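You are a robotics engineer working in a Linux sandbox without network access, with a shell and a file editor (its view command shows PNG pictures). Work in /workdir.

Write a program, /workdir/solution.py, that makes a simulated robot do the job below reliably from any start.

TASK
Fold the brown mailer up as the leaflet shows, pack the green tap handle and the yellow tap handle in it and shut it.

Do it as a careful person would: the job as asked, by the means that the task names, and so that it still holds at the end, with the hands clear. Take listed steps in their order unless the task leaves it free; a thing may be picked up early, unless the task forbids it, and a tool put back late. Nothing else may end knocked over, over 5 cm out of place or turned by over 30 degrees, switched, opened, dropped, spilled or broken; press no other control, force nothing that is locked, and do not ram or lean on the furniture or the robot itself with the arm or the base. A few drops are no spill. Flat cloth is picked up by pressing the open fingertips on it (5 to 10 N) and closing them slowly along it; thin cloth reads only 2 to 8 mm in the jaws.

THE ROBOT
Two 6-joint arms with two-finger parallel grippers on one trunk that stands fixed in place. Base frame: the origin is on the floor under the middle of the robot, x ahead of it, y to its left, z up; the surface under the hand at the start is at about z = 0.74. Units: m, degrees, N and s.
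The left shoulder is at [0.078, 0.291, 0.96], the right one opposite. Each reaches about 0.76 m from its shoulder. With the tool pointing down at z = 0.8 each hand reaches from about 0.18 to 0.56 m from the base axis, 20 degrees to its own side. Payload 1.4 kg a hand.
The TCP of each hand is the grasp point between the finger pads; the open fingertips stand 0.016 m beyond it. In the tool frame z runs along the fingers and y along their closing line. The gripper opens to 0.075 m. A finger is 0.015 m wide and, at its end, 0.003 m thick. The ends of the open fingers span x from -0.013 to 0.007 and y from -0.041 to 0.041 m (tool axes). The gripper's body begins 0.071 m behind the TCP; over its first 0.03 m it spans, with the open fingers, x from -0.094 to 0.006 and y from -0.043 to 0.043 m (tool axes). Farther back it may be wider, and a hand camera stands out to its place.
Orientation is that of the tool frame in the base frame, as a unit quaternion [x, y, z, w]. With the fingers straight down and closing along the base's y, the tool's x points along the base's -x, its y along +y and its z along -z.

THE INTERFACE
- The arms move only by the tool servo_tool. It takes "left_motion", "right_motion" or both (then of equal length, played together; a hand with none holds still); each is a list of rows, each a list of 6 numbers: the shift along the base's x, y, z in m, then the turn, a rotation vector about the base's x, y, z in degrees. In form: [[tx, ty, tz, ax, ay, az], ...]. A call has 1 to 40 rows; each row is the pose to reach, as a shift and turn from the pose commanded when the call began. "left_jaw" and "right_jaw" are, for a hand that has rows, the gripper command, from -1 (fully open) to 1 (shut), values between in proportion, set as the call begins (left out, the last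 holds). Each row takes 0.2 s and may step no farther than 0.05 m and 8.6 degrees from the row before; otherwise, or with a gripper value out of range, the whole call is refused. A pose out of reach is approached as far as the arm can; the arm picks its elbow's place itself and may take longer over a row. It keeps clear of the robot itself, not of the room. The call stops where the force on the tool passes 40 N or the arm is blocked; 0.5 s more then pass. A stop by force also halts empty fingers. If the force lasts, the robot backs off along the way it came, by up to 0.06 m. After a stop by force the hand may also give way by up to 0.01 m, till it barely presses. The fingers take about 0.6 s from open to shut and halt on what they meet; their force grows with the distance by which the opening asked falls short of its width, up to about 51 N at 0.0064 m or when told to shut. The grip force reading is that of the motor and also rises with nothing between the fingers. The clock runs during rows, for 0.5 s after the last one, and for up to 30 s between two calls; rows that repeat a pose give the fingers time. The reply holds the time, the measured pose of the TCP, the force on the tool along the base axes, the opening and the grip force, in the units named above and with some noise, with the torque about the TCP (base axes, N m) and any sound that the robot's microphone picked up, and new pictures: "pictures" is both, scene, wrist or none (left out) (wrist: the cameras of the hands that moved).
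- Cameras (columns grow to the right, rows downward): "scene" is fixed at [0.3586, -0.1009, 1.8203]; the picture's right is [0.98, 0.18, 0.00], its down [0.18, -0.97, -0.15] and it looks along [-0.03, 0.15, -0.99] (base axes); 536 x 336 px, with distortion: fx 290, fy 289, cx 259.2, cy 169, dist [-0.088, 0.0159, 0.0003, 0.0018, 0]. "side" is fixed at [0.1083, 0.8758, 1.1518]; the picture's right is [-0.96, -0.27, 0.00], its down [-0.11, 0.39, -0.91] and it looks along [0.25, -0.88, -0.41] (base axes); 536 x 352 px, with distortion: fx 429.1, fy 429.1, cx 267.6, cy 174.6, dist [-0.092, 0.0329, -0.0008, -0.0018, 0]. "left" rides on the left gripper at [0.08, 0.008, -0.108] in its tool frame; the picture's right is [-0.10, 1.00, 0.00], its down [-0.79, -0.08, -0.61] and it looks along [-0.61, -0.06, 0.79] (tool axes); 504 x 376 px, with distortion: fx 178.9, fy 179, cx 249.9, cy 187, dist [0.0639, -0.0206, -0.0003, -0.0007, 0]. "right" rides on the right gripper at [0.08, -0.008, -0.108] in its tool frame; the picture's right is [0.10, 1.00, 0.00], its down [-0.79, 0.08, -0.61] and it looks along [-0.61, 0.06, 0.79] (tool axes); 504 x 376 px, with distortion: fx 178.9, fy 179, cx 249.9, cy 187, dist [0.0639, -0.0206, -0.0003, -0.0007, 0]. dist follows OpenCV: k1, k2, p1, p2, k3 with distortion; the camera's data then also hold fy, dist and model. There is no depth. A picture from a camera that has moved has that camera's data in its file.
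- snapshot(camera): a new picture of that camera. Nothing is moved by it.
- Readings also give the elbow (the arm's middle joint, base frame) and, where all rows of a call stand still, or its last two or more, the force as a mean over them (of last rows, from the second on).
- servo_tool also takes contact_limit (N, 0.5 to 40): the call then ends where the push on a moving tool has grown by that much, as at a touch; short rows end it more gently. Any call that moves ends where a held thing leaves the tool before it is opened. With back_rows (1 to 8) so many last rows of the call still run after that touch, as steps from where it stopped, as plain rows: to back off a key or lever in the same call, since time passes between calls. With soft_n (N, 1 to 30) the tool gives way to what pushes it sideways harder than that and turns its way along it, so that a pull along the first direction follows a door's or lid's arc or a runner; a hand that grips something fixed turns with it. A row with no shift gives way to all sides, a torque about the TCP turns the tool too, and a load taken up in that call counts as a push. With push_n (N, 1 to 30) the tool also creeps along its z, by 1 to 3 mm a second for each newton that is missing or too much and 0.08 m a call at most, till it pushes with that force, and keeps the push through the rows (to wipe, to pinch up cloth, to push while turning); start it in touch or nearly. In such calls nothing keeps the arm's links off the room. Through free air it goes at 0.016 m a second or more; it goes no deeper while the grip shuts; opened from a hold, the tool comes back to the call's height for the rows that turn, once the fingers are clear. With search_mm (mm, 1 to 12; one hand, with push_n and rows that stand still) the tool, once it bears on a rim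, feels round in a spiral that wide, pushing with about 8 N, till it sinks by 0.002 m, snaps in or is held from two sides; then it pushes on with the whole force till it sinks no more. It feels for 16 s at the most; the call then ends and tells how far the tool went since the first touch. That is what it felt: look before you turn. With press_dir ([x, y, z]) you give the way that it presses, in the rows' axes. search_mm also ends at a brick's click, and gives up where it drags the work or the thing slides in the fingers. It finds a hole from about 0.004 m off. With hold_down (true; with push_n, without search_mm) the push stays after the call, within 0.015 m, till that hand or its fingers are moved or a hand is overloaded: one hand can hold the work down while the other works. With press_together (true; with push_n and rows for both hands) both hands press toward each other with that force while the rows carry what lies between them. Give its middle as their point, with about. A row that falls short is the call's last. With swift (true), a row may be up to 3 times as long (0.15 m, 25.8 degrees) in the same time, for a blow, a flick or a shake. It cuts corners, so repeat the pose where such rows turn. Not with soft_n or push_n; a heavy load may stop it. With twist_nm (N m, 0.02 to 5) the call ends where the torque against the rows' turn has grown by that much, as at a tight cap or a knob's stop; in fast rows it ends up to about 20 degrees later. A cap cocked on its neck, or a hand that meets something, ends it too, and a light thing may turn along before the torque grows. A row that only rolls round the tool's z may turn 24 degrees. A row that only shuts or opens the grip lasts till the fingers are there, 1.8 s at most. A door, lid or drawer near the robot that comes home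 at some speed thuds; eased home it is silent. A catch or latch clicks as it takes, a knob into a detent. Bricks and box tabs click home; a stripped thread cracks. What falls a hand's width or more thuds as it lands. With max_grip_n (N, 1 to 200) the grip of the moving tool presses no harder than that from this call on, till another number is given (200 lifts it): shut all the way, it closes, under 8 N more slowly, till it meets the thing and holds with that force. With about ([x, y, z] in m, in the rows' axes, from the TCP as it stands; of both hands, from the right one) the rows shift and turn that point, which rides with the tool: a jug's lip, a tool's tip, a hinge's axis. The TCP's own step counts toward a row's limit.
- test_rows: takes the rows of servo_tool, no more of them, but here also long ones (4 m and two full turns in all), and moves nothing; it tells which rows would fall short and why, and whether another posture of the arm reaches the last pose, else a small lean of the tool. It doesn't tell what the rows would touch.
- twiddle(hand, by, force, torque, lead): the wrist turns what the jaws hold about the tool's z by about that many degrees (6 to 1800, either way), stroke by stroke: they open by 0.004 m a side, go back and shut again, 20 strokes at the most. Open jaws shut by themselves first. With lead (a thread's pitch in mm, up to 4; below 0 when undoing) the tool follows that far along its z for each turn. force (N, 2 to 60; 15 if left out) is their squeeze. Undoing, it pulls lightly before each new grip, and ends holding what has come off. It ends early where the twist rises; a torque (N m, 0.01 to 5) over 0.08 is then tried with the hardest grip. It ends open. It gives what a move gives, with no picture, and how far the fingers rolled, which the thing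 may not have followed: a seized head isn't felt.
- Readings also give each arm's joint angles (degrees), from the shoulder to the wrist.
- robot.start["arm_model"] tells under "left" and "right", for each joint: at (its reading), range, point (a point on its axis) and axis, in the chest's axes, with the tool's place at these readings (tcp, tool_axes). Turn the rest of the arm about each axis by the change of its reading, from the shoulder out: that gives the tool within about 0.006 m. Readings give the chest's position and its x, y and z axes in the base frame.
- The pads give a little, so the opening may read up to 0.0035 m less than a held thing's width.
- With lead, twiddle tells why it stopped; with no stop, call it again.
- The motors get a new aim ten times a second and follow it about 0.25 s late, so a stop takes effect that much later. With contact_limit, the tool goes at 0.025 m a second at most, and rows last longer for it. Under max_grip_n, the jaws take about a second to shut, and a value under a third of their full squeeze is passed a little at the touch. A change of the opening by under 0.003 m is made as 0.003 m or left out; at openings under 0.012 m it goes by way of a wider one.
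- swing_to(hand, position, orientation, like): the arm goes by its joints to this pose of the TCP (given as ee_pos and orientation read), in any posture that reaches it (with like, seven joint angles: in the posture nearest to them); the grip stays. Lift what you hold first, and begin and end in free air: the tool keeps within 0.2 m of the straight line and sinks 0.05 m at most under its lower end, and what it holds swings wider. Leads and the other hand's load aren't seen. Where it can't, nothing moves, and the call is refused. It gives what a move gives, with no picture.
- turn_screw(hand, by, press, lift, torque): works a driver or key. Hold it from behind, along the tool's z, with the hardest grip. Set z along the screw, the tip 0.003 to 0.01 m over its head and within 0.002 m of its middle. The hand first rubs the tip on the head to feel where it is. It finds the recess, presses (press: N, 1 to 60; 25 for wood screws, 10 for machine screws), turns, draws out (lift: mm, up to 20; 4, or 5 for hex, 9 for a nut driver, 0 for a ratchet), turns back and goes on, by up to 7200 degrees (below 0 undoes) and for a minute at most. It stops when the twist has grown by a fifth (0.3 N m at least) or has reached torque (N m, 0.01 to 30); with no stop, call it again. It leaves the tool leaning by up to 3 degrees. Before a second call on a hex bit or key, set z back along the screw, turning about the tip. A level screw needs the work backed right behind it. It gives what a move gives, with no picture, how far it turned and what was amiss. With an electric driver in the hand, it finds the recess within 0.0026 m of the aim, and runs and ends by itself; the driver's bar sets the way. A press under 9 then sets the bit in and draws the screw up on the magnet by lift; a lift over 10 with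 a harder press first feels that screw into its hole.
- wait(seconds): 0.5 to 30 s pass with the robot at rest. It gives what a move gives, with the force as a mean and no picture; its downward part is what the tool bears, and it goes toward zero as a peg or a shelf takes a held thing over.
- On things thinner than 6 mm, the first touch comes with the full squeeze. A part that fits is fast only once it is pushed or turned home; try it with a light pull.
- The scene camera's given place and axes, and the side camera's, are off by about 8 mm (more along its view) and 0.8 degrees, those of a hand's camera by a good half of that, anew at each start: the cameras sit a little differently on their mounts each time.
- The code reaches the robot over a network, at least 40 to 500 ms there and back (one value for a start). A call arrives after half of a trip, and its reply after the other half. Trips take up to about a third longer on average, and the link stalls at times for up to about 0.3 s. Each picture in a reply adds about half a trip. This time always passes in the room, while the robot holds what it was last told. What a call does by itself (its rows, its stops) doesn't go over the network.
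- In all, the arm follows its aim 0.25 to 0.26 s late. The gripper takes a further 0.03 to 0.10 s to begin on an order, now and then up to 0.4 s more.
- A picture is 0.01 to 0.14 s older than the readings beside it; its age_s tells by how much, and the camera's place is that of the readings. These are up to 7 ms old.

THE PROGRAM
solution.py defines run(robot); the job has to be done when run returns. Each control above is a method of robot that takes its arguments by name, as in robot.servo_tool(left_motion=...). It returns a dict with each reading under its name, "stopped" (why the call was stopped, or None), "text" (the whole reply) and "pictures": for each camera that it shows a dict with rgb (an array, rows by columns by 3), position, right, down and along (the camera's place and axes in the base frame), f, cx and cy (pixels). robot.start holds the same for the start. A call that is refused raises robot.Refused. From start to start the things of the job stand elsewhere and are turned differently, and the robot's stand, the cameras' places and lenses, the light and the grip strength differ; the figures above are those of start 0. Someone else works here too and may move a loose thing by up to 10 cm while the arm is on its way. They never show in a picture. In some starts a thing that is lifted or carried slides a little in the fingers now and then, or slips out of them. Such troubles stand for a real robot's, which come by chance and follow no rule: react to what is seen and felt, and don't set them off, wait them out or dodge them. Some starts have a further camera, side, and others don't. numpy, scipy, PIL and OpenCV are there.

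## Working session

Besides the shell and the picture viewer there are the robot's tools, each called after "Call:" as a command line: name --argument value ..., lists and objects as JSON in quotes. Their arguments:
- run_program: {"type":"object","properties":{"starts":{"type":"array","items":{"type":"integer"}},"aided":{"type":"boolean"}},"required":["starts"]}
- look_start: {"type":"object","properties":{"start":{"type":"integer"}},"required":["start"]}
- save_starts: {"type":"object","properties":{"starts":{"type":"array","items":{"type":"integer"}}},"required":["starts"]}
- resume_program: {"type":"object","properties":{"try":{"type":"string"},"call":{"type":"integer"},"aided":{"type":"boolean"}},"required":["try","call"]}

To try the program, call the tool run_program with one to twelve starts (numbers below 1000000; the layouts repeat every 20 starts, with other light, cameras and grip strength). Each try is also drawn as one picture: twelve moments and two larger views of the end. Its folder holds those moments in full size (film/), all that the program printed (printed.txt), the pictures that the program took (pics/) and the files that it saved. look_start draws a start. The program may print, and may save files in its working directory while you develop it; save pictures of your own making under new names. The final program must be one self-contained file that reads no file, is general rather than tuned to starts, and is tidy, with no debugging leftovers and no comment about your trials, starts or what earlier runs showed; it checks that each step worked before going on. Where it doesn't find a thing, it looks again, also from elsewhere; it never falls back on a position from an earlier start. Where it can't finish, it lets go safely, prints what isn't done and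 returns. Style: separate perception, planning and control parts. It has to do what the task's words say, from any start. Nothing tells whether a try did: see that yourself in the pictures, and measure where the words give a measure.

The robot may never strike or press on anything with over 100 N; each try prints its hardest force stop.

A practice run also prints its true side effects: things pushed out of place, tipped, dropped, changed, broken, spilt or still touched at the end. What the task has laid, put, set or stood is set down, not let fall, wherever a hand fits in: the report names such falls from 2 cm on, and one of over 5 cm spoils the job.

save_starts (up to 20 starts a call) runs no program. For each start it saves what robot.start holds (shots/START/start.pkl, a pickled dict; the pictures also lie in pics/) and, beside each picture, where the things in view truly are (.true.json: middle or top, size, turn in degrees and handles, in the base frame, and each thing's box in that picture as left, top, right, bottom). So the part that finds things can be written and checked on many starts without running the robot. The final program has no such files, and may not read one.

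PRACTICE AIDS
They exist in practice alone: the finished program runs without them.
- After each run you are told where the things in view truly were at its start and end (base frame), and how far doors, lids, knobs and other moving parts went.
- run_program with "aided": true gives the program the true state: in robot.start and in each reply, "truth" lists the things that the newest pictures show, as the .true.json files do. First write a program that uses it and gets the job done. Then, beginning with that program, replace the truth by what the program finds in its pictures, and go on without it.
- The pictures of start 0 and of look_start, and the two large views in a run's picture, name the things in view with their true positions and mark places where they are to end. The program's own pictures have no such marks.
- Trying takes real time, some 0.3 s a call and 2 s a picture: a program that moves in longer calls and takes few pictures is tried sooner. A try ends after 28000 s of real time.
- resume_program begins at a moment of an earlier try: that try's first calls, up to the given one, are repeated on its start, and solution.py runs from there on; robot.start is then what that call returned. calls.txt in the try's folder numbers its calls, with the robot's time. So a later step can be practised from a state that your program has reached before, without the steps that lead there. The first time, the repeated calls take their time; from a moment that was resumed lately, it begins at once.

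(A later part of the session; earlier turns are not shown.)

Call:
run_program --starts '[412,413,414,415,416,417,418,419,420,421,422,450]' --aided true

```text
start 412: the program ran to its end; ended at 1637 s after 935 calls; force stops 0; side effects: none; picture: runs/112_start412/film.png
truly, at the start (base frame, m): brown mailer middle [0.321, 0.099, 0.741], turned -74.0 degrees; green tap handle middle [0.396, 0.378, 0.749], turned -58.0 degrees; brown mailer inside top [0.325, 0.1, 0.743], turned -74.0 degrees; yellow tap handle middle [0.466, -0.211, 0.749], turned 132.0 degrees; brown mailer left outer wall middle [0.284, 0.228, 0.741], turned to -0.0 degrees (shut 90.0, open 0.0); brown mailer left back ear middle [0.364, 0.239, 0.741], turned to 0.0 degrees (shut 90.0, open 0.0); brown mailer left wall top middle [0.274, 0.26, 0.741], turned to -0.0 degrees (shut 90.0, open 0.0); brown mailer left inner wall middle [0.265, 0.292, 0.741], turned to -0.0 degrees (shut 90.0, open 0.0); brown mailer left front ear middle [0.21, 0.194, 0.741], turned to -0.0 degrees (shut 90.0, open 0.0); brown mailer left lid wing middle [0.445, 0.254, 0.741], turned to 0.0 degrees (shut 90.0, open 0.0); brown mailer back wall middle [0.4, 0.122, 0.741], turned to -0.0 degrees (shut 90.0, open 0.0); brown mailer front wall middle [0.243, 0.076, 0.741], turned to 0.0 degrees (shut 90.0, open 0.0); brown mailer lid middle [0.477, 0.144, 0.741], turned to -0.0 degrees (shut 90.0, open 0.0); brown mailer tuck flap middle [0.551, 0.166, 0.741], turned to -0.0 degrees (shut 90.0, open 0.0); brown mailer right back ear middle [0.433, 0.004, 0.741], turned to 0.0 degrees (shut 90.0, open 0.0); brown mailer right outer wall middle [0.359, -0.03, 0.741], turned to -0.0 degrees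 (shut 90.0, open 0.0)
truly, at the end (base frame, m): brown mailer middle [0.366, -0.005, 0.741], turned -87.0 degrees; green tap handle middle [0.389, -0.002, 0.752], turned -88.0 degrees; brown mailer inside top [0.37, -0.004, 0.743], turned -87.0 degrees; yellow tap handle middle [0.351, -0.006, 0.752], turned -91.0 degrees
truly, parts that move: brown mailer left outer wall turns from 90 (shut) to 0 (open) degrees: -0 at the start, -0 to 90.4 on the way, 89.5 at the end; brown mailer left back ear turns from 90 (shut) to 0 (open) degrees: 0 at the start, -29.2 to 167.5 on the way, 89.5 at the end; brown mailer left wall top turns from 90 (shut) to 0 (open) degrees: -0 at the start, -0.1 to 99.6 on the way, 90.1 at the end; brown mailer left inner wall turns from 90 (shut) to 0 (open) degrees: -0 at the start, -0.8 to 111.8 on the way, 89.2 at the end; brown mailer left front ear turns from 90 (shut) to 0 (open) degrees: -0 at the start, -4.7 to 170.5 on the way, 89.4 at the end; brown mailer left lid wing turns from 90 (shut) to 0 (open) degrees: 0 at the start, 0 to 172 on the way, 94.1 at the end; brown mailer back wall turns from 90 (shut) to 0 (open) degrees: -0 at the start, -0 to 147.4 on the way, 91.2 at the end; brown mailer front wall turns from 90 (shut) to 0 (open) degrees: 0 at the start, 0 to 137.2 on the way, 89.2 at the end
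END t 1637.4

start 413: the program ran to its end; ended at 1523 s after 902 calls; force stops 0; side effects: none; picture: runs/112_start413/film.png
truly, at the start (base frame, m): brown mailer middle [0.284, -0.03, 0.741], turned -73.0 degrees; green tap handle middle [0.496, 0.196, 0.749], turned 1.0 degrees; brown mailer inside top [0.288, -0.029, 0.743], turned -73.0 degrees; yellow tap handle middle [0.412, -0.34, 0.749], turned 77.0 degrees; brown mailer right inner wall middle [0.344, -0.222, 0.741], turned to -0.0 degrees (shut 90.0, open 0.0); brown mailer left inner wall middle [0.224, 0.161, 0.741], turned to -0.0 degrees (shut 90.0, open 0.0); brown mailer left lid wing middle [0.405, 0.128, 0.741], turned to 0.0 degrees (shut 90.0, open 0.0); brown mailer left wall top middle [0.234, 0.13, 0.741], turned to -0.0 degrees (shut 90.0, open 0.0); brown mailer left back ear middle [0.324, 0.111, 0.741], turned to 0.0 degrees (shut 90.0, open 0.0); brown mailer right wall top middle [0.334, -0.19, 0.741], turned to -0.0 degrees (shut 90.0, open 0.0); brown mailer right front ear middle [0.244, -0.171, 0.741], turned to -0.0 degrees (shut 90.0, open 0.0)
truly, at the end (base frame, m): brown mailer middle [0.364, -0.01, 0.741], turned -91.0 degrees; green tap handle middle [0.394, -0.013, 0.752], turned -93.0 degrees; brown mailer inside top [0.368, -0.01, 0.743], turned -91.0 degrees; yellow tap handle middle [0.346, -0.015, 0.752], turned 88.0 degrees
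truly, parts that move: brown mailer right inner wall turns from 90 (shut) to 0 (open) degrees: -0 at the start, -0.1 to 110.4 on the way, 87.7 at the end; brown mailer left inner wall turns from 90 (shut) to 0 (open) degrees: -0 at the start, -1.5 to 111.3 on the way, 89.5 at the end; brown mailer left lid wing turns from 90 (shut) to 0 (open) degrees: 0 at the start, 0 to 172 on the way, 93.4 at the end; brown mailer left wall top turns from 90 (shut) to 0 (open) degrees: -0 at the start, -0 to 98.6 on the way, 89.8 at the end; brown mailer left back ear turns from 90 (shut) to 0 (open) degrees: 0 at the start, -28.1 to 170.1 on the way, 89.5 at the end; brown mailer right wall top turns from 90 (shut) to 0 (open) degrees: -0 at the start, -0.1 to 99.8 on the way, 91.6 at the end; brown mailer right front ear turns from 90 (shut) to 0 (open) degrees: -0 at the start, -1.3 to 168.3 on the way, 89.4 at the end; brown mailer right outer wall turns from 90 (shut) to 0 (open) degrees: -0 at the start, -0 to 90.4 on the way, 89.6 at the end
END t 1522.8

start 414: the program ran to its end; ended at 1818 s after 936 calls; force stops 0; side effects: none; picture: runs/112_start414/film.png
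truly, at the start (base frame, m): brown mailer middle [0.44, -0.005, 0.741], turned -91.0 degrees; green tap handle middle [0.519, 0.356, 0.749], turned -148.0 degrees; brown mailer inside top [0.444, -0.005, 0.743], turned -91.0 degrees; yellow tap handle middle [0.611, -0.375, 0.749], turned 21.0 degrees; brown mailer left front ear middle [0.361, 0.119, 0.741], turned to -0.0 degrees (shut 90.0, open 0.0); brown mailer left wall top middle [0.443, 0.163, 0.741], turned to -0.0 degrees (shut 90.0, open 0.0); brown mailer left inner wall middle [0.443, 0.196, 0.741], turned to -0.0 degrees (shut 90.0, open 0.0); brown mailer left outer wall middle [0.442, 0.129, 0.741], turned to -0.0 degrees (shut 90.0, open 0.0); brown mailer front wall middle [0.358, -0.003, 0.741], turned to 0.0 degrees (shut 90.0, open 0.0); brown mailer left back ear middle [0.522, 0.116, 0.741], turned to 0.0 degrees (shut 90.0, open 0.0); brown mailer back wall middle [0.522, -0.006, 0.741], turned to -0.0 degrees (shut 90.0, open 0.0); brown mailer left lid wing middle [0.604, 0.107, 0.741], turned to 0.0 degrees (shut 90.0, open 0.0); brown mailer right front ear middle [0.357, -0.126, 0.741], turned to -0.0 degrees (shut 90.0, open 0.0); brown mailer lid middle [0.602, -0.008, 0.741], turned to -0.0 degrees (shut 90.0, open 0.0); brown mailer right outer wall middle [0.437, -0.139, 0.741], turned to -0.0 degrees (shut 90.0, open 0.0); brown mailer right inner wall middle [0.436, -0.206, 0.741], turned to -0.0 degrees (shut 90.0, open 0.0)
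truly, at the end (base frame, m): brown mailer middle [0.373, 0.0, 0.741], turned -89.0 degrees; green tap handle middle [0.394, -0.001, 0.752], turned 91.0 degrees; brown mailer inside top [0.377, 0.0, 0.743], turned -89.0 degrees; yellow tap handle middle [0.357, -0.004, 0.752], turned 94.0 degrees
truly, parts that move: brown mailer left front ear turns from 90 (shut) to 0 (open) degrees: -0 at the start, -15.9 to 170.6 on the way, 89.4 at the end; brown mailer left wall top turns from 90 (shut) to 0 (open) degrees: -0 at the start, -0.1 to 99.9 on the way, 91.1 at the end; brown mailer left inner wall turns from 90 (shut) to 0 (open) degrees: -0 at the start, -0.8 to 111.2 on the way, 88.2 at the end; brown mailer left outer wall turns from 90 (shut) to 0 (open) degrees: -0 at the start, -0.1 to 90.4 on the way, 89.5 at the end; brown mailer front wall turns from 90 (shut) to 0 (open) degrees: 0 at the start, 0 to 142.4 on the way, 89.2 at the end; brown mailer left back ear turns from 90 (shut) to 0 (open) degrees: 0 at the start, -29.2 to 166.2 on the way, 89.5 at the end; brown mailer back wall turns from 90 (shut) to 0 (open) degrees: -0 at the start, -0.1 to 147.5 on the way, 91.2 at the end; brown mailer left lid wing turns from 90 (shut) to 0 (open) degrees: 0 at the start, 0 to 172 on the way, 95.3 at the end
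Try 1 to pack the handles: the green handle has slipped out of the fingers.
END t 1817.3

start 415: the program ran to its end; ended at 1695 s after 946 calls; force stops 0; side effects: none; picture: runs/112_start415/film.png
truly, at the start (base frame, m): brown mailer middle [0.286, 0.115, 0.741], turned -98.0 degrees; green tap handle middle [0.249, 0.39, 0.749], turned 36.0 degrees; brown mailer inside top [0.29, 0.115, 0.743], turned -98.0 degrees; yellow tap handle middle [0.413, -0.214, 0.749], turned 37.0 degrees; brown mailer right outer wall middle [0.266, -0.017, 0.741], turned to -0.0 degrees (shut 90.0, open 0.0); brown mailer right wall top middle [0.261, -0.051, 0.741], turned to -0.0 degrees (shut 90.0, open 0.0); brown mailer right inner wall middle [0.256, -0.083, 0.741], turned to -0.0 degrees (shut 90.0, open 0.0); brown mailer right back ear middle [0.348, -0.018, 0.741], turned to 0.0 degrees (shut 90.0, open 0.0); brown mailer right front ear middle [0.188, 0.006, 0.741], turned to -0.0 degrees (shut 90.0, open 0.0); brown mailer left inner wall middle [0.315, 0.314, 0.741], turned to -0.0 degrees (shut 90.0, open 0.0); brown mailer left wall top middle [0.311, 0.281, 0.741], turned to -0.0 degrees (shut 90.0, open 0.0); brown mailer left outer wall middle [0.306, 0.248, 0.741], turned to -0.0 degrees (shut 90.0, open 0.0); brown mailer left back ear middle [0.384, 0.225, 0.741], turned to 0.0 degrees (shut 90.0, open 0.0); brown mailer right lid wing middle [0.43, -0.021, 0.741], turned to 0.0 degrees (shut 90.0, open 0.0); brown mailer back wall middle [0.367, 0.103, 0.741], turned to -0.0 degrees (shut 90.0, open 0.0); brown mailer left front ear middle [0.224, 0.248, 0.741], turned to -0.0 degrees (shut 90.0, open 0.0)
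truly, at the end (base frame, m): brown mailer middle [0.365, -0.003, 0.741], turned -89.0 degrees; green tap handle middle [0.383, -0.003, 0.752], turned -91.0 degrees; brown mailer inside top [0.369, -0.003, 0.743], turned -89.0 degrees; yellow tap handle middle [0.346, -0.001, 0.752], turned 88.0 degrees
truly, parts that move: brown mailer right outer wall turns from 90 (shut) to 0 (open) degrees: -0 at the start, -0 to 90.4 on the way, 89.5 at the end; brown mailer right wall top turns from 90 (shut) to 0 (open) degrees: -0 at the start, -0 to 98.7 on the way, 90.2 at the end; brown mailer right inner wall turns from 90 (shut) to 0 (open) degrees: -0 at the start, -0.4 to 110.3 on the way, 89.1 at the end; brown mailer right back ear turns from 90 (shut) to 0 (open) degrees: 0 at the start, -35.6 to 164.7 on the way, 89.5 at the end; brown mailer right front ear turns from 90 (shut) to 0 (open) degrees: -0 at the start, -7.4 to 166.4 on the way, 89.4 at the end; brown mailer left inner wall turns from 90 (shut) to 0 (open) degrees: -0 at the start, -0.6 to 112 on the way, 88.7 at the end; brown mailer left wall top turns from 90 (shut) to 0 (open) degrees: -0 at the start, -0 to 99.6 on the way, 90.6 at the end; brown mailer left outer wall turns from 90 (shut) to 0 (open) degrees: -0 at the start, -0 to 90.4 on the way, 89.5 at the end
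Try 1 to pack the handles: the right fingers did not get hold of the yellow handle.
END t 1695.0

start 416: the program ran to its end; ended at 1919 s after 940 calls; force stops 0; side effects: none; picture: runs/112_start416/film.png
truly, at the start (base frame, m): brown mailer middle [0.263, -0.123, 0.741], turned -111.0 degrees; green tap handle middle [0.317, 0.249, 0.749], turned 105.0 degrees; brown mailer inside top [0.267, -0.124, 0.743], turned -111.0 degrees; yellow tap handle middle [0.434, -0.56, 0.749], turned 90.0 degrees; brown mailer right inner wall middle [0.191, -0.31, 0.741], turned to -0.0 degrees (shut 90.0, open 0.0); brown mailer left inner wall middle [0.335, 0.064, 0.741], turned to -0.0 degrees (shut 90.0, open 0.0); brown mailer right wall top middle [0.202, -0.279, 0.741], turned to -0.0 degrees (shut 90.0, open 0.0); brown mailer left wall top middle [0.323, 0.034, 0.741], turned to -0.0 degrees (shut 90.0, open 0.0); brown mailer right back ear middle [0.294, -0.266, 0.741], turned to 0.0 degrees (shut 90.0, open 0.0); brown mailer right lid wing middle [0.373, -0.288, 0.741], turned to 0.0 degrees (shut 90.0, open 0.0); brown mailer left front ear middle [0.232, 0.02, 0.741], turned to -0.0 degrees (shut 90.0, open 0.0); brown mailer right outer wall middle [0.215, -0.248, 0.741], turned to -0.0 degrees (shut 90.0, open 0.0); brown mailer left outer wall middle [0.311, 0.002, 0.741], turned to -0.0 degrees (shut 90.0, open 0.0)
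truly, at the end (base frame, m): brown mailer middle [0.366, 0.002, 0.741], turned -88.0 degrees; green tap handle middle [0.385, 0.004, 0.752], turned -88.0 degrees; brown mailer inside top [0.37, 0.002, 0.743], turned -88.0 degrees; yellow tap handle middle [0.348, 0.0, 0.752], turned -89.0 degrees
truly, parts that move: brown mailer right inner wall turns from 90 (shut) to 0 (open) degrees: -0 at the start, -0.1 to 111.1 on the way, 86.2 at the end; brown mailer left inner wall turns from 90 (shut) to 0 (open) degrees: -0 at the start, -0.6 to 110.9 on the way, 89.6 at the end; brown mailer right wall top turns from 90 (shut) to 0 (open) degrees: -0 at the start, -0.1 to 99.9 on the way, 93.1 at the end; brown mailer left wall top turns from 90 (shut) to 0 (open) degrees: -0 at the start, -0 to 99.4 on the way, 89.7 at the end; brown mailer right back ear turns from 90 (shut) to 0 (open) degrees: 0 at the start, -24.2 to 163.4 on the way, 89.5 at the end; brown mailer right lid wing turns from 90 (shut) to 0 (open) degrees: 0 at the start, 0 to 172 on the way, 95.6 at the end; brown mailer left front ear turns from 90 (shut) to 0 (open) degrees: -0 at the start, -0.9 to 172 on the way, 89.4 at the end; brown mailer right outer wall turns from 90 (shut) to 0 (open) degrees: -0 at the start, -0 to 90.4 on the way, 89.6 at the end
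END t 1919.0

start 417: the program ran to its end; ended at 1738 s after 934 calls; force stops 0; side effects: none; picture: runs/112_start417/film.png
truly, at the start (base frame, m): brown mailer middle [0.306, -0.048, 0.741], turned -103.0 degrees; green tap handle middle [0.482, 0.299, 0.749], turned -139.0 degrees; brown mailer inside top [0.31, -0.049, 0.743], turned -103.0 degrees; yellow tap handle middle [0.392, -0.34, 0.749], turned 125.0 degrees; brown mailer left wall top middle [0.343, 0.116, 0.741], turned to -0.0 degrees (shut 90.0, open 0.0); brown mailer left outer wall middle [0.336, 0.083, 0.741], turned to -0.0 degrees (shut 90.0, open 0.0); brown mailer right back ear middle [0.357, -0.185, 0.741], turned to 0.0 degrees (shut 90.0, open 0.0); brown mailer left inner wall middle [0.351, 0.148, 0.741], turned to -0.0 degrees (shut 90.0, open 0.0); brown mailer left front ear middle [0.255, 0.09, 0.741], turned to -0.0 degrees (shut 90.0, open 0.0); brown mailer right lid wing middle [0.439, -0.195, 0.741], turned to 0.0 degrees (shut 90.0, open 0.0); brown mailer right wall top middle [0.268, -0.211, 0.741], turned to -0.0 degrees (shut 90.0, open 0.0); brown mailer right outer wall middle [0.276, -0.178, 0.741], turned to -0.0 degrees (shut 90.0, open 0.0); brown mailer right inner wall middle [0.261, -0.243, 0.741], turned to -0.0 degrees (shut 90.0, open 0.0); brown mailer left back ear middle [0.412, 0.054, 0.741], turned to 0.0 degrees (shut 90.0, open 0.0); brown mailer back wall middle [0.386, -0.066, 0.741], turned to -0.0 degrees (shut 90.0, open 0.0); brown mailer front wall middle [0.226, -0.029, 0.741], turned to 0.0 degrees (shut 90.0, open 0.0)
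truly, at the end (base frame, m): brown mailer middle [0.371, 0.002, 0.741], turned -89.0 degrees; green tap handle middle [0.39, 0.001, 0.752], turned 91.0 degrees; brown mailer inside top [0.375, 0.002, 0.743], turned -89.0 degrees; yellow tap handle middle [0.353, 0.001, 0.752], turned -84.0 degrees
truly, parts that move: brown mailer left wall top turns from 90 (shut) to 0 (open) degrees: -0 at the start, -0.1 to 98.5 on the way, 89.7 at the end; brown mailer left outer wall turns from 90 (shut) to 0 (open) degrees: -0 at the start, -0 to 90.4 on the way, 89.5 at the end; brown mailer right back ear turns from 90 (shut) to 0 (open) degrees: 0 at the start, -25.2 to 165 on the way, 89.5 at the end; brown mailer left inner wall turns from 90 (shut) to 0 (open) degrees: -0 at the start, -0.7 to 110.9 on the way, 89.7 at the end; brown mailer left front ear turns from 90 (shut) to 0 (open) degrees: -0 at the start, -6.4 to 167.7 on the way, 89.4 at the end; brown mailer right lid wing turns from 90 (shut) to 0 (open) degrees: 0 at the start, 0 to 172 on the way, 95.6 at the end; brown mailer right wall top turns from 90 (shut) to 0 (open) degrees: -0 at the start, -0.1 to 100 on the way, 90.6 at the end; brown mailer right outer wall turns from 90 (shut) to 0 (open) degrees: -0 at the start, -0 to 90.4 on the way, 89.5 at the end
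END t 1737.7

start 418: the program ran to its end; ended at 2007 s after 1017 calls; force stops 0; side effects: none; picture: runs/112_start418/film.png
truly, at the start (base frame, m): brown mailer middle [0.268, 0.075, 0.741], turned -101.0 degrees; green tap handle middle [0.434, 0.404, 0.749], turned -70.0 degrees; brown mailer inside top [0.272, 0.075, 0.743], turned -101.0 degrees; yellow tap handle middle [0.51, -0.147, 0.749], turned -11.0 degrees; brown mailer left inner wall middle [0.307, 0.272, 0.741], turned to -0.0 degrees (shut 90.0, open 0.0); brown mailer right inner wall middle [0.23, -0.122, 0.741], turned to -0.0 degrees (shut 90.0, open 0.0); brown mailer left wall top middle [0.301, 0.24, 0.741], turned to -0.0 degrees (shut 90.0, open 0.0); brown mailer left front ear middle [0.213, 0.211, 0.741], turned to -0.0 degrees (shut 90.0, open 0.0); brown mailer right wall top middle [0.236, -0.089, 0.741], turned to -0.0 degrees (shut 90.0, open 0.0); brown mailer left outer wall middle [0.294, 0.207, 0.741], turned to -0.0 degrees (shut 90.0, open 0.0); brown mailer right back ear middle [0.324, -0.06, 0.741], turned to 0.0 degrees (shut 90.0, open 0.0); brown mailer right outer wall middle [0.242, -0.056, 0.741], turned to -0.0 degrees (shut 90.0, open 0.0); brown mailer right lid wing middle [0.406, -0.068, 0.741], turned to 0.0 degrees (shut 90.0, open 0.0); brown mailer left back ear middle [0.371, 0.18, 0.741], turned to 0.0 degrees (shut 90.0, open 0.0)
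truly, at the end (base frame, m): brown mailer middle [0.359, 0.001, 0.741], turned -89.0 degrees; green tap handle middle [0.378, 0.0, 0.752], turned -89.0 degrees; brown mailer inside top [0.363, 0.001, 0.743], turned -89.0 degrees; yellow tap handle middle [0.34, -0.003, 0.752], turned 90.0 degrees
truly, parts that move: brown mailer left inner wall turns from 90 (shut) to 0 (open) degrees: -0 at the start, -0 to 111.3 on the way, 87.7 at the end; brown mailer right inner wall turns from 90 (shut) to 0 (open) degrees: -0 at the start, -0.1 to 110.8 on the way, 89.5 at the end; brown mailer left wall top turns from 90 (shut) to 0 (open) degrees: -0 at the start, -0 to 98.8 on the way, 91.6 at the end; brown mailer left front ear turns from 90 (shut) to 0 (open) degrees: -0 at the start, -11.2 to 172 on the way, 89.5 at the end; brown mailer right wall top turns from 90 (shut) to 0 (open) degrees: -0 at the start, -0.1 to 98.1 on the way, 89.9 at the end; brown mailer left outer wall turns from 90 (shut) to 0 (open) degrees: -0 at the start, -0 to 90.4 on the way, 89.6 at the end; brown mailer right back ear turns from 90 (shut) to 0 (open) degrees: 0 at the start, -26.9 to 168 on the way, 89.5 at the end; brown mailer right outer wall turns from 90 (shut) to 0 (open) degrees: -0 at the start, -0 to 90.4 on the way, 89.5 at the end
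Try 1 to square the blank up: the mailer does not follow the fingertips.
END t 2006.8

start 419: the program ran to its end; ended at 1768 s after 937 calls; force stops 0; side effects: none; picture: runs/112_start419/film.png
truly, at the start (base frame, m): brown mailer middle [0.262, -0.103, 0.741], turned -102.0 degrees; green tap handle middle [0.48, 0.138, 0.749], turned 78.0 degrees; brown mailer inside top [0.266, -0.104, 0.743], turned -102.0 degrees; yellow tap handle middle [0.46, -0.391, 0.749], turned 98.0 degrees; brown mailer right back ear middle [0.316, -0.24, 0.741], turned to 0.0 degrees (shut 90.0, open 0.0); brown mailer right outer wall middle [0.235, -0.235, 0.741], turned to -0.0 degrees (shut 90.0, open 0.0); brown mailer right lid wing middle [0.398, -0.248, 0.741], turned to 0.0 degrees (shut 90.0, open 0.0); brown mailer right wall top middle [0.228, -0.268, 0.741], turned to -0.0 degrees (shut 90.0, open 0.0); brown mailer right inner wall middle [0.221, -0.3, 0.741], turned to -0.0 degrees (shut 90.0, open 0.0); brown mailer back wall middle [0.342, -0.12, 0.741], turned to -0.0 degrees (shut 90.0, open 0.0); brown mailer lid middle [0.421, -0.136, 0.741], turned to -0.0 degrees (shut 90.0, open 0.0); brown mailer right front ear middle [0.158, -0.207, 0.741], turned to -0.0 degrees (shut 90.0, open 0.0); brown mailer front wall middle [0.182, -0.087, 0.741], turned to 0.0 degrees (shut 90.0, open 0.0); brown mailer tuck flap middle [0.496, -0.152, 0.741], turned to -0.0 degrees (shut 90.0, open 0.0); brown mailer left back ear middle [0.365, 0.0, 0.741], turned to 0.0 degrees (shut 90.0, open 0.0); brown mailer left lid wing middle [0.444, -0.024, 0.741], turned to 0.0 degrees (shut 90.0, open 0.0)
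truly, at the end (base frame, m): brown mailer middle [0.361, 0.001, 0.741], turned -88.0 degrees; green tap handle middle [0.381, 0.001, 0.752], turned -88.0 degrees; brown mailer inside top [0.365, 0.002, 0.743], turned -88.0 degrees; yellow tap handle middle [0.344, -0.003, 0.752], turned 89.0 degrees
truly, parts that move: brown mailer right back ear turns from 90 (shut) to 0 (open) degrees: 0 at the start, -27.2 to 164.2 on the way, 89.5 at the end; brown mailer right outer wall turns from 90 (shut) to 0 (open) degrees: -0 at the start, -0 to 90.4 on the way, 89.5 at the end; brown mailer right lid wing turns from 90 (shut) to 0 (open) degrees: 0 at the start, 0 to 172 on the way, 95.9 at the end; brown mailer right wall top turns from 90 (shut) to 0 (open) degrees: -0 at the start, -0.1 to 99.5 on the way, 91.6 at the end; brown mailer right inner wall turns from 90 (shut) to 0 (open) degrees: -0 at the start, -0.1 to 111.1 on the way, 87.7 at the end; brown mailer back wall turns from 90 (shut) to 0 (open) degrees: -0 at the start, -0 to 146.4 on the way, 91.2 at the end; brown mailer lid turns from 90 (shut) to 0 (open) degrees: -0 at the start, -71.1 to 91.5 on the way, 91.4 at the end; brown mailer right front ear turns from 90 (shut) to 0 (open) degrees: -0 at the start, -1.1 to 165.9 on the way, 89.4 at the end
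END t 1767.8

start 420: the program ran to its end; ended at 1673 s after 967 calls; force stops 0; side effects: none; picture: runs/112_start420/film.png
truly, at the start (base frame, m): brown mailer middle [0.266, 0.028, 0.741], turned -76.0 degrees; green tap handle middle [0.395, 0.402, 0.749], turned 145.0 degrees; brown mailer inside top [0.27, 0.029, 0.743], turned -76.0 degrees; yellow tap handle middle [0.473, -0.235, 0.749], turned -28.0 degrees; brown mailer left back ear middle [0.314, 0.166, 0.741], turned to 0.0 degrees (shut 90.0, open 0.0); brown mailer left outer wall middle [0.233, 0.157, 0.741], turned to -0.0 degrees (shut 90.0, open 0.0); brown mailer left wall top middle [0.225, 0.19, 0.741], turned to -0.0 degrees (shut 90.0, open 0.0); brown mailer left inner wall middle [0.216, 0.222, 0.741], turned to -0.0 degrees (shut 90.0, open 0.0); brown mailer left lid wing middle [0.395, 0.179, 0.741], turned to 0.0 degrees (shut 90.0, open 0.0); brown mailer back wall middle [0.346, 0.048, 0.741], turned to -0.0 degrees (shut 90.0, open 0.0); brown mailer left front ear middle [0.158, 0.126, 0.741], turned to -0.0 degrees (shut 90.0, open 0.0); brown mailer lid middle [0.424, 0.068, 0.741], turned to -0.0 degrees (shut 90.0, open 0.0); brown mailer front wall middle [0.187, 0.007, 0.741], turned to 0.0 degrees (shut 90.0, open 0.0); brown mailer tuck flap middle [0.498, 0.088, 0.741], turned to -0.0 degrees (shut 90.0, open 0.0); brown mailer right back ear middle [0.375, -0.071, 0.741], turned to 0.0 degrees (shut 90.0, open 0.0); brown mailer right inner wall middle [0.317, -0.167, 0.741], turned to -0.0 degrees (shut 90.0, open 0.0)
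truly, at the end (base frame, m): brown mailer middle [0.371, -0.006, 0.741], turned -90.0 degrees; green tap handle middle [0.392, -0.011, 0.752], turned 90.0 degrees; brown mailer inside top [0.375, -0.006, 0.743], turned -90.0 degrees; yellow tap handle middle [0.354, -0.007, 0.752], turned 92.0 degrees
truly, parts that move: brown mailer left back ear turns from 90 (shut) to 0 (open) degrees: 0 at the start, -32.3 to 168.8 on the way, 89.5 at the end; brown mailer left outer wall turns from 90 (shut) to 0 (open) degrees: -0 at the start, -0 to 90.4 on the way, 89.5 at the end; brown mailer left wall top turns from 90 (shut) to 0 (open) degrees: -0 at the start, -0.1 to 99.5 on the way, 89.8 at the end; brown mailer left inner wall turns from 90 (shut) to 0 (open) degrees: -0 at the start, -0.6 to 111.5 on the way, 89.5 at the end; brown mailer left lid wing turns from 90 (shut) to 0 (open) degrees: 0 at the start, 0 to 172 on the way, 93.9 at the end; brown mailer back wall turns from 90 (shut) to 0 (open) degrees: -0 at the start, -0 to 148.4 on the way, 91.2 at the end; brown mailer left front ear turns from 90 (shut) to 0 (open) degrees: -0 at the start, -7.7 to 171.8 on the way, 89.4 at the end; brown mailer lid turns from 90 (shut) to 0 (open) degrees: -0 at the start, -74.5 to 91.4 on the way, 91.4 at the end
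Try 1 to lay the handles aside: the right fingers did not get hold of the yellow handle.
END t 1673.2

start 421: the program ran to its end; ended at 1622 s after 944 calls; force stops 0; side effects: none; picture: runs/112_start421/film.png
truly, at the start (base frame, m): brown mailer middle [0.283, -0.032, 0.741], turned -88.0 degrees; green tap handle middle [0.378, 0.335, 0.749], turned -87.0 degrees; brown mailer inside top [0.287, -0.032, 0.743], turned -88.0 degrees; yellow tap handle middle [0.343, -0.287, 0.749], turned -179.0 degrees; brown mailer left outer wall middle [0.28, 0.102, 0.741], turned to -0.0 degrees (shut 90.0, open 0.0); brown mailer left back ear middle [0.36, 0.093, 0.741], turned to 0.0 degrees (shut 90.0, open 0.0); brown mailer left wall top middle [0.279, 0.136, 0.741], turned to -0.0 degrees (shut 90.0, open 0.0); brown mailer left inner wall middle [0.278, 0.169, 0.741], turned to -0.0 degrees (shut 90.0, open 0.0); brown mailer left front ear middle [0.199, 0.088, 0.741], turned to -0.0 degrees (shut 90.0, open 0.0); brown mailer left lid wing middle [0.442, 0.087, 0.741], turned to 0.0 degrees (shut 90.0, open 0.0); brown mailer back wall middle [0.365, -0.029, 0.741], turned to -0.0 degrees (shut 90.0, open 0.0); brown mailer right outer wall middle [0.287, -0.166, 0.741], turned to -0.0 degrees (shut 90.0, open 0.0); brown mailer right wall top middle [0.288, -0.2, 0.741], turned to -0.0 degrees (shut 90.0, open 0.0); brown mailer right inner wall middle [0.289, -0.232, 0.741], turned to -0.0 degrees (shut 90.0, open 0.0); brown mailer right back ear middle [0.367, -0.152, 0.741], turned to 0.0 degrees (shut 90.0, open 0.0); brown mailer right front ear middle [0.206, -0.156, 0.741], turned to -0.0 degrees (shut 90.0, open 0.0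)
truly, at the end (base frame, m): brown mailer middle [0.357, 0.006, 0.741], turned -88.0 degrees; green tap handle middle [0.377, 0.005, 0.752], turned -89.0 degrees; brown mailer inside top [0.361, 0.007, 0.743], turned -88.0 degrees; yellow tap handle middle [0.34, 0.002, 0.752], turned -92.0 degrees
truly, parts that move: brown mailer left outer wall turns from 90 (shut) to 0 (open) degrees: -0 at the start, -0 to 90.4 on the way, 89.5 at the end; brown mailer left back ear turns from 90 (shut) to 0 (open) degrees: 0 at the start, -19.9 to 163 on the way, 89.5 at the end; brown mailer left wall top turns from 90 (shut) to 0 (open) degrees: -0 at the start, -0 to 99.9 on the way, 90.3 at the end; brown mailer left inner wall turns from 90 (shut) to 0 (open) degrees: -0 at the start, -0.6 to 110.6 on the way, 89 at the end; brown mailer left front ear turns from 90 (shut) to 0 (open) degrees: -0 at the start, -6.6 to 168.3 on the way, 89.4 at the end; brown mailer left lid wing turns from 90 (shut) to 0 (open) degrees: 0 at the start, -0.2 to 172 on the way, 93.5 at the end; brown mailer back wall turns from 90 (shut) to 0 (open) degrees: -0 at the start, -0 to 143.8 on the way, 91.2 at the end; brown mailer right outer wall turns from 90 (shut) to 0 (open) degrees: -0 at the start, -0 to 90.4 on the way, 89.6 at the end
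END t 1621.5

start 422: the program ran to its end; ended at 1702 s after 998 calls; force stops 0; side effects: none; picture: runs/112_start422/film.png
truly, at the start (base frame, m): brown mailer middle [0.292, 0.077, 0.741], turned -116.0 degrees; green tap handle middle [0.539, 0.387, 0.749], turned -50.0 degrees; brown mailer inside top [0.295, 0.075, 0.743], turned -116.0 degrees; yellow tap handle middle [0.473, -0.218, 0.749], turned -41.0 degrees; brown mailer right outer wall middle [0.234, -0.044, 0.741], turned to -0.0 degrees (shut 90.0, open 0.0); brown mailer right wall top middle [0.219, -0.074, 0.741], turned to -0.0 degrees (shut 90.0, open 0.0); brown mailer right back ear middle [0.311, -0.068, 0.741], turned to 0.0 degrees (shut 90.0, open 0.0); brown mailer right inner wall middle [0.205, -0.104, 0.741], turned to -0.0 degrees (shut 90.0, open 0.0); brown mailer right front ear middle [0.166, 0.001, 0.741], turned to -0.0 degrees (shut 90.0, open 0.0); brown mailer right lid wing middle [0.389, -0.096, 0.741], turned to 0.0 degrees (shut 90.0, open 0.0); brown mailer back wall middle [0.366, 0.041, 0.741], turned to -0.0 degrees (shut 90.0, open 0.0); brown mailer front wall middle [0.218, 0.112, 0.741], turned to 0.0 degrees (shut 90.0, open 0.0); brown mailer lid middle [0.438, 0.007, 0.741], turned to -0.0 degrees (shut 90.0, open 0.0); brown mailer left front ear middle [0.272, 0.222, 0.741], turned to -0.0 degrees (shut 90.0, open 0.0); brown mailer tuck flap middle [0.507, -0.027, 0.741], turned to -0.0 degrees (shut 90.0, open 0.0); brown mailer left inner wall middle [0.378, 0.258, 0.741], turned to -0.0 degrees (shut 90.0, open 0.0)
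truly, at the end (base frame, m): brown mailer middle [0.353, -0.005, 0.741], turned -86.0 degrees; green tap handle middle [0.372, -0.011, 0.752], turned -87.0 degrees; brown mailer inside top [0.357, -0.005, 0.743], turned -86.0 degrees; yellow tap handle middle [0.333, -0.008, 0.752], turned 87.0 degrees
truly, parts that move: brown mailer right outer wall turns from 90 (shut) to 0 (open) degrees: -0 at the start, -0 to 90.4 on the way, 89.6 at the end; brown mailer right wall top turns from 90 (shut) to 0 (open) degrees: -0 at the start, -0.1 to 100 on the way, 91.6 at the end; brown mailer right back ear turns from 90 (shut) to 0 (open) degrees: 0 at the start, -26.5 to 163.2 on the way, 89.5 at the end; brown mailer right inner wall turns from 90 (shut) to 0 (open) degrees: -0 at the start, -0 to 112 on the way, 87.7 at the end; brown mailer right front ear turns from 90 (shut) to 0 (open) degrees: -0 at the start, -11.3 to 168.9 on the way, 89.4 at the end; brown mailer right lid wing turns from 90 (shut) to 0 (open) degrees: 0 at the start, 0 to 172 on the way, 94.9 at the end; brown mailer back wall turns from 90 (shut) to 0 (open) degrees: -0 at the start, -0 to 146 on the way, 91.2 at the end; brown mailer front wall turns from 90 (shut) to 0 (open) degrees: 0 at the start, 0 to 140.4 on the way, 89.2 at the end
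END t 1701.9

start 450: the program ran to its end; ended at 2318 s after 1278 calls; force stops 0; side effects: none; picture: runs/112_start450/film.png
truly, at the start (base frame, m): brown mailer middle [0.512, -0.14, 0.741], turned 118.0 degrees; green tap handle middle [0.699, 0.298, 0.749], turned -130.0 degrees; brown mailer inside top [0.508, -0.142, 0.743], turned 118.0 degrees; yellow tap handle middle [0.397, -0.43, 0.749], turned -70.0 degrees; brown mailer lid middle [0.368, -0.215, 0.741], turned to -0.0 degrees (shut 90.0, open 0.0); brown mailer left lid wing middle [0.421, -0.316, 0.741], turned to 0.0 degrees (shut 90.0, open 0.0); brown mailer tuck flap middle [0.3, -0.251, 0.741], turned to -0.0 degrees (shut 90.0, open 0.0); brown mailer back wall middle [0.439, -0.178, 0.741], turned to -0.0 degrees (shut 90.0, open 0.0); brown mailer left back ear middle [0.497, -0.286, 0.741], turned to 0.0 degrees (shut 90.0, open 0.0); brown mailer right inner wall middle [0.419, 0.038, 0.741], turned to -0.0 degrees (shut 90.0, open 0.0); brown mailer right back ear middle [0.384, -0.069, 0.741], turned to 0.0 degrees (shut 90.0, open 0.0); brown mailer right lid wing middle [0.315, -0.114, 0.741], turned to 0.0 degrees (shut 90.0, open 0.0); brown mailer right wall top middle [0.434, 0.009, 0.741], turned to -0.0 degrees (shut 90.0, open 0.0); brown mailer right outer wall middle [0.45, -0.021, 0.741], turned to -0.0 degrees (shut 90.0, open 0.0); brown mailer left outer wall middle [0.574, -0.259, 0.741], turned to -0.0 degrees (shut 90.0, open 0.0); brown mailer left wall top middle [0.59, -0.289, 0.741], turned to -0.0 degrees (shut 90.0, open 0.0)
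truly, at the end (base frame, m): brown mailer middle [0.368, -0.008, 0.741], turned -90.0 degrees; green tap handle middle [0.389, -0.01, 0.752], turned 90.0 degrees; brown mailer inside top [0.372, -0.008, 0.743], turned -90.0 degrees; yellow tap handle middle [0.352, -0.013, 0.752], turned 93.0 degrees
truly, parts that move: brown mailer lid turns from 90 (shut) to 0 (open) degrees: -0 at the start, -76.7 to 91.5 on the way, 91.4 at the end; brown mailer left lid wing turns from 90 (shut) to 0 (open) degrees: 0 at the start, 0 to 172 on the way, 95.3 at the end; brown mailer tuck flap turns from 90 (shut) to 0 (open) degrees: -0 at the start, -4.8 to 119 on the way, 88.2 at the end; brown mailer back wall turns from 90 (shut) to 0 (open) degrees: -0 at the start, -0 to 148.5 on the way, 91.2 at the end; brown mailer left back ear turns from 90 (shut) to 0 (open) degrees: 0 at the start, -35.2 to 166.3 on the way, 89.5 at the end; brown mailer right inner wall turns from 90 (shut) to 0 (open) degrees: -0 at the start, -0 to 110.7 on the way, 87.5 at the end; brown mailer right back ear turns from 90 (shut) to 0 (open) degrees: 0 at the start, -35.2 to 167.9 on the way, 89.5 at the end; brown mailer right lid wing turns from 90 (shut) to 0 (open) degrees: 0 at the start, -0.1 to 172 on the way, 94.7 at the end
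END t 2317.9
```

```bash
cd /workdir; for s in 412 413 414 415 416 417 418 419 420 421 422 450; do echo "-- $s"; grep -E "shut_lid" runs/112_start$s/log.txt | tail -1 | cut -c1-200; grep -cE "STOP" runs/112_start$s/log.txt; done; for s in 414 415 418 420; do echo "=== $s"; grep -B14 -A8 "^Try" runs/112_start$s/log.txt | cut -c1-170; done
```

```text
-- 412
66 shut_lid c933 [363.4, 1.6, 4.1] d[-1, 1, 0] e[-2.7, -0.5, -0.2] fit291 lid=91 tuck=88 | 
0
-- 413
64 shut_lid c899 [362.4, -0.3, 0.9] d[0, 0, 1] e[-1.9, -0.4, -0.2] fit290 lid=91 tuck=88 | Rt~88/92
2
-- 414
69 shut_lid c934 [361.5, -1.3, 1.0] d[-2, 0, 1] e[-2.6, -0.1, 0.2] fit296 lid=91 tuck=88 | 
1
-- 415
72 shut_lid c944 [356.2, -0.5, 0.7] d[-1, 0, 0] e[-0.4, -0.1, -0.4] fit302 lid=91 tuck=88 | 
0
-- 416
66 shut_lid c937 [358.9, 0.2, 2.1] d[-1, 0, 1] e[-1.7, 0.2, 0.3] fit280 lid=91 tuck=88 | lid~88/91 Rt~88/93
1
-- 417
65 shut_lid c931 [359.3, -1.7, 1.0] d[-2, 0, 2] e[-1.3, -0.7, 0.1] fit289 lid=91 tuck=88 | 
2
-- 418
71 shut_lid c1014 [359.9, -0.2, 1.0] d[-2, 0, 1] e[-2.1, -1.2, -0.3] fit303 lid=91 tuck=88 | lid~87/91 Lt~88/92
1
-- 419
66 shut_lid c934 [363.0, -1.9, 1.6] d[-2, 0, 1] e[0.1, -0.3, -0.2] fit278 lid=91 tuck=88 | lid~87/91 Rt~88/92
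1
-- 420
70 shut_lid c965 [360.6, 0.5, 1.2] d[-2, 1, 1] e[-3.6, -1.4, -0.2] fit259 lid=91 tuck=88 | 
0
-- 421
66 shut_lid c941 [362.4, -2.7, 0.6] d[-2, 0, 1] e[-1.8, 0.6, 0.3] fit297 lid=91 tuck=88 | Lw~90/94 Rt~88/93
1
-- 422
71 shut_lid c995 [359.8, -1.9, 4.1] d[-1, 0, 0] e[-1.8, -1.4, -1.2] fit281 lid=91 tuck=88 | lid~87/91 Lw~88/93 Rt~88/92
1
-- 450
70 shut_lid c1276 [360.6, 2.1, 1.6] d[-1, 0, 1] e[-2.7, -0.8, 0.1] fit289 lid=91 tuck=88 | lid~87/91 Rt~88/92
0
=== 414
  pinch a side wall 2.2
38 raise_side c576 [419.4, 3.9, 2.3] d[0, 0, 0] e[-1.7, 0.2, 0.4] fit294 Rt=21 | Lt~88/93 Li~91/87
  pinch the rolled wall 8.6
  pinch the rolled wall 8.5
  CLICK 608 ['heard: click']
39 seat_side c623 [421.1, 4.2, 2.7] d[2, 0, 0] e[-1.0, 0.5, -0.2] fit358 Ro=90 Rt=83 Ri=96 | Lt~88/92 Li~91/87 Rt~88/83 Ri~91/96
== 10 pack the handles call 631 t 1274
40 pack_handles c634 [421.2, 1.7, 3.0] d[0, -2, 0] e[-0.9, -1.0, 0.1] fit270 Rt=92 Ri=87 | Lt~88/92 Rt~88/92 Ri~91/87
41 green [396.0, 419.0, -178.0] off [-10.5, 6.5, 2.6]
42 green [396.0, 419.0, -178.0] off [-10.5, 6.5, 2.6]
43 green [402.0, 414.0, -180.0] off [-5.2, 1.2, 0.1]
  pinch the green handle 35.5
  regauge green 7.9 true [14.1 -1.9] o 35.5
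  STOP stopped in row 14 (left hand): the held thing left the tool; the commanded pose is now the measured 
Try 1 to pack the handles: the green handle has slipped out of the fingers.
  at ['pack_handles:2080', 'move_handle:2048']
  state B=89 F=89 lid=-36 Lbe=89 Lfe=89 Lo=90 Lt=92 Li=87 Rfe=89 Ri=87
45 take_stock c666 [421.2, 2.5, 3.1] d[0, 1, 0] e[-0.9, -0.2, 0.2] fit355  | Lt~88/92 Li~91/87 Rt~88/92 Ri~91/87
46 pack_handles c669 [421.1, 2.6, 3.1] d[0, 0, 0] e[-1.0, -0.1, 0.2] fit356  | Lt~88/92 Li~91/87 Rt~88/92 Ri~91/87
47 green [402.0, 320.0, 138.0] off [-0.5, 0.1, -2.4]
48 green [401.0, 319.0, 139.0] off [-1.5, -0.8, -1.1]
49 green [398.0, 323.0, 140.0] off [-4.7, 3.5, 0.1]
  pinch the green handle 35.5
=== 415
43 green [396.0, 424.0, -5.0] off [-6.6, 11.1, -4.1]
44 green [400.0, 416.0, 0.0] off [-2.2, 3.6, 0.9]
  pinch the green handle 35.6
  regauge green 16.5 true [11.9  2.8] o 35.6
  regauge green 16.1 true [11.4  0.3] o 35.6
  regauge green 15.7 true [13.2  1.4] o 35.6
  regauge green 15.4 true [13.3  1.3] o 35.6
45 green [439.0, 2.0, -86.0] off [2.8, -5.8, -0.3]
46 pack_handles c675 [420.2, 8.4, 5.2] d[0, 1, 0] e[0.5, 0.8, 0.2] fit283  | Lt~88/92
47 pack_handles c679 [420.0, 8.1, 5.2] d[0, 0, 0] e[0.3, 0.5, 0.1] fit350  | Lt~88/92
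48 yellow [399.0, -420.0, -1.0] off [-5.8, -7.6, 0.7]
49 yellow [399.0, -420.0, -1.0] off [-5.8, -7.6, 0.7]
50 yellow [406.0, -418.0, -1.0] off [0.9, -5.4, 0.7]
  pinch the yellow handle 0.0
Try 1 to pack the handles: the right fingers did not get hold of the yellow handle.
  at ['pack_handles:2080', 'move_handle:2043', 'pick:2027', 'pinch:2683', 'pinch:1926']
  state B=89 F=90 lid=-37 Rbe=89 Rfe=89 Ro=90 Rt=91 Ri=88 Rw=20
52 take_stock c705 [420.2, 8.4, 5.2] d[0, 0, 0] e[0.5, 0.7, 0.2] fit351  | Lt~88/92
53 pack_handles c708 [420.1, 8.4, 5.2] d[0, 0, 0] e[0.5, 0.7, 0.1] fit349  | Lt~88/92
54 green [441.0, 4.0, -86.0] off [4.3, -3.5, -0.3]
55 pack_handles c712 [420.1, 8.4, 5.2] d[0, 0, 0] e[0.4, 0.7, 0.1] fit350  | Lt~88/92
56 yellow [405.0, -508.0, -2.0] off [-3.6, -6.1, 0.4]
57 yellow [405.0, -508.0, -2.0] off [-3.6, -6.1, 0.4]
=== 418
  regauge yellow 10.1 true [13.  -1.8] o 35.8
  regauge yellow 10.1 true [10.5 -4. ] o 35.8
  regauge yellow 15.2 true [10.9 -3.4] o 35.8
  regauge yellow 15.2 true [10.1 -3. ] o 35.8
7 yellow [401.0, -416.0, 0.0] off [-2.8, -2.7, -0.3]
== 2 square the blank up call 102 t 176
8 slide c123 [301.8, 49.3, -9.4] d[-25, 49, -7] e[0.0, -0.4, 0.2] fit168  | 
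9 slide c142 [316.2, 24.6, -10.7] d[-11, 25, -8] e[0.3, -0.1, -0.0] fit171  | 
10 slide c159 [317.0, 14.9, -9.6] d[-10, 15, -7] e[0.0, 0.2, 0.1] fit172  | 
11 slide c175 [320.4, 3.3, -9.1] d[-7, 3, -7] e[-0.6, -0.4, 0.5] fit177  | 
12 slide c191 [326.3, -4.5, -8.9] d[-1, -5, -6] e[0.3, -0.3, -0.3] fit194  | 
13 slide c207 [331.2, -8.9, -7.2] d[4, -9, -5] e[0.1, -0.7, 0.4] fit195  | 
14 slide c223 [334.0, -18.2, -6.4] d[7, -18, -4] e[-0.2, -1.0, 0.2] fit197  | 
15 slide c240 [334.1, -29.3, -4.3] d[7, -29, -2] e[-0.1, -0.2, 0.4] fit199  | 
Try 1 to square the blank up: the mailer does not follow the fingertips.
  at ['lay_blank_out:2153', 'square_blank:2123', 'slide:2115']
  state 
17 take_stock c256 [334.1, -29.2, -4.3] d[0, 0, 0] e[-0.1, -0.0, 0.4] fit186  | Rfe~4/0
18 slide c273 [330.0, -14.7, -3.1] d[3, -15, -1] e[-0.1, -0.5, -0.4] fit194  | 
== 3 crease the front and back walls call 274 t 557
19 crease_walls c284 [329.3, -16.4, -2.8] d[-1, -2, 0] e[-0.9, -2.2, -0.2] fit169  | 
20 crease_walls c297 [329.4, -16.7, -2.9] d[0, 0, 0] e[-0.7, -2.5, 0.8] fit169 Rw=12 | Rbe~-4/0
  pinch a wing 2.2
=== 420
== 0 find the things and calibrate the arms call 0 t 0
cal: place off [-7.66  5.23  1.44] leaflet [590.49 136.18   1.23]
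== 1 lay the handles aside call 50 t 85
2 green [372.0, 415.0, 146.0] off [-6.0, 4.4, -0.2]
3 green [376.0, 414.0, 145.0] off [-2.0, 3.8, -1.4]
  pinch the green handle 35.4
  regauge green 8.8 true [13.1 -2. ] o 35.4
  regauge green 7.8 true [12.3 -3.2] o 35.4
  regauge green 8.3 true [12.2 -2.3] o 35.4
  regauge green 8.6 true [11.5 -2.7] o 35.4
4 green [402.0, 416.0, -180.0] off [-2.3, 2.5, -0.4]
5 yellow [470.0, -227.0, -28.0] off [-2.0, -2.4, -0.9]
6 yellow [468.0, -228.0, -28.0] off [-3.5, -3.9, -0.9]
  pinch the yellow handle 0.0
Try 1 to lay the handles aside: the right fingers did not get hold of the yellow handle.
  at ['park_handles:2069', 'move_handle:2043', 'pick:2027', 'pinch:2683', 'pinch:1926']
  state 
8 take_stock c95 [258.3, 33.3, 15.4] d[0, 0, 0] e[-0.0, 0.1, -0.1] fit151  | 
9 yellow [391.0, -272.0, -19.0] off [-2.7, 0.2, -2.2]
10 yellow [389.0, -275.0, -18.0] off [-5.2, -2.8, -0.9]
  pinch the yellow handle 35.7
  regauge yellow 15.6 true [10.2 -3.4] o 35.7
  regauge yellow 14.4 true [ 7.7 -3.3] o 35.7
```

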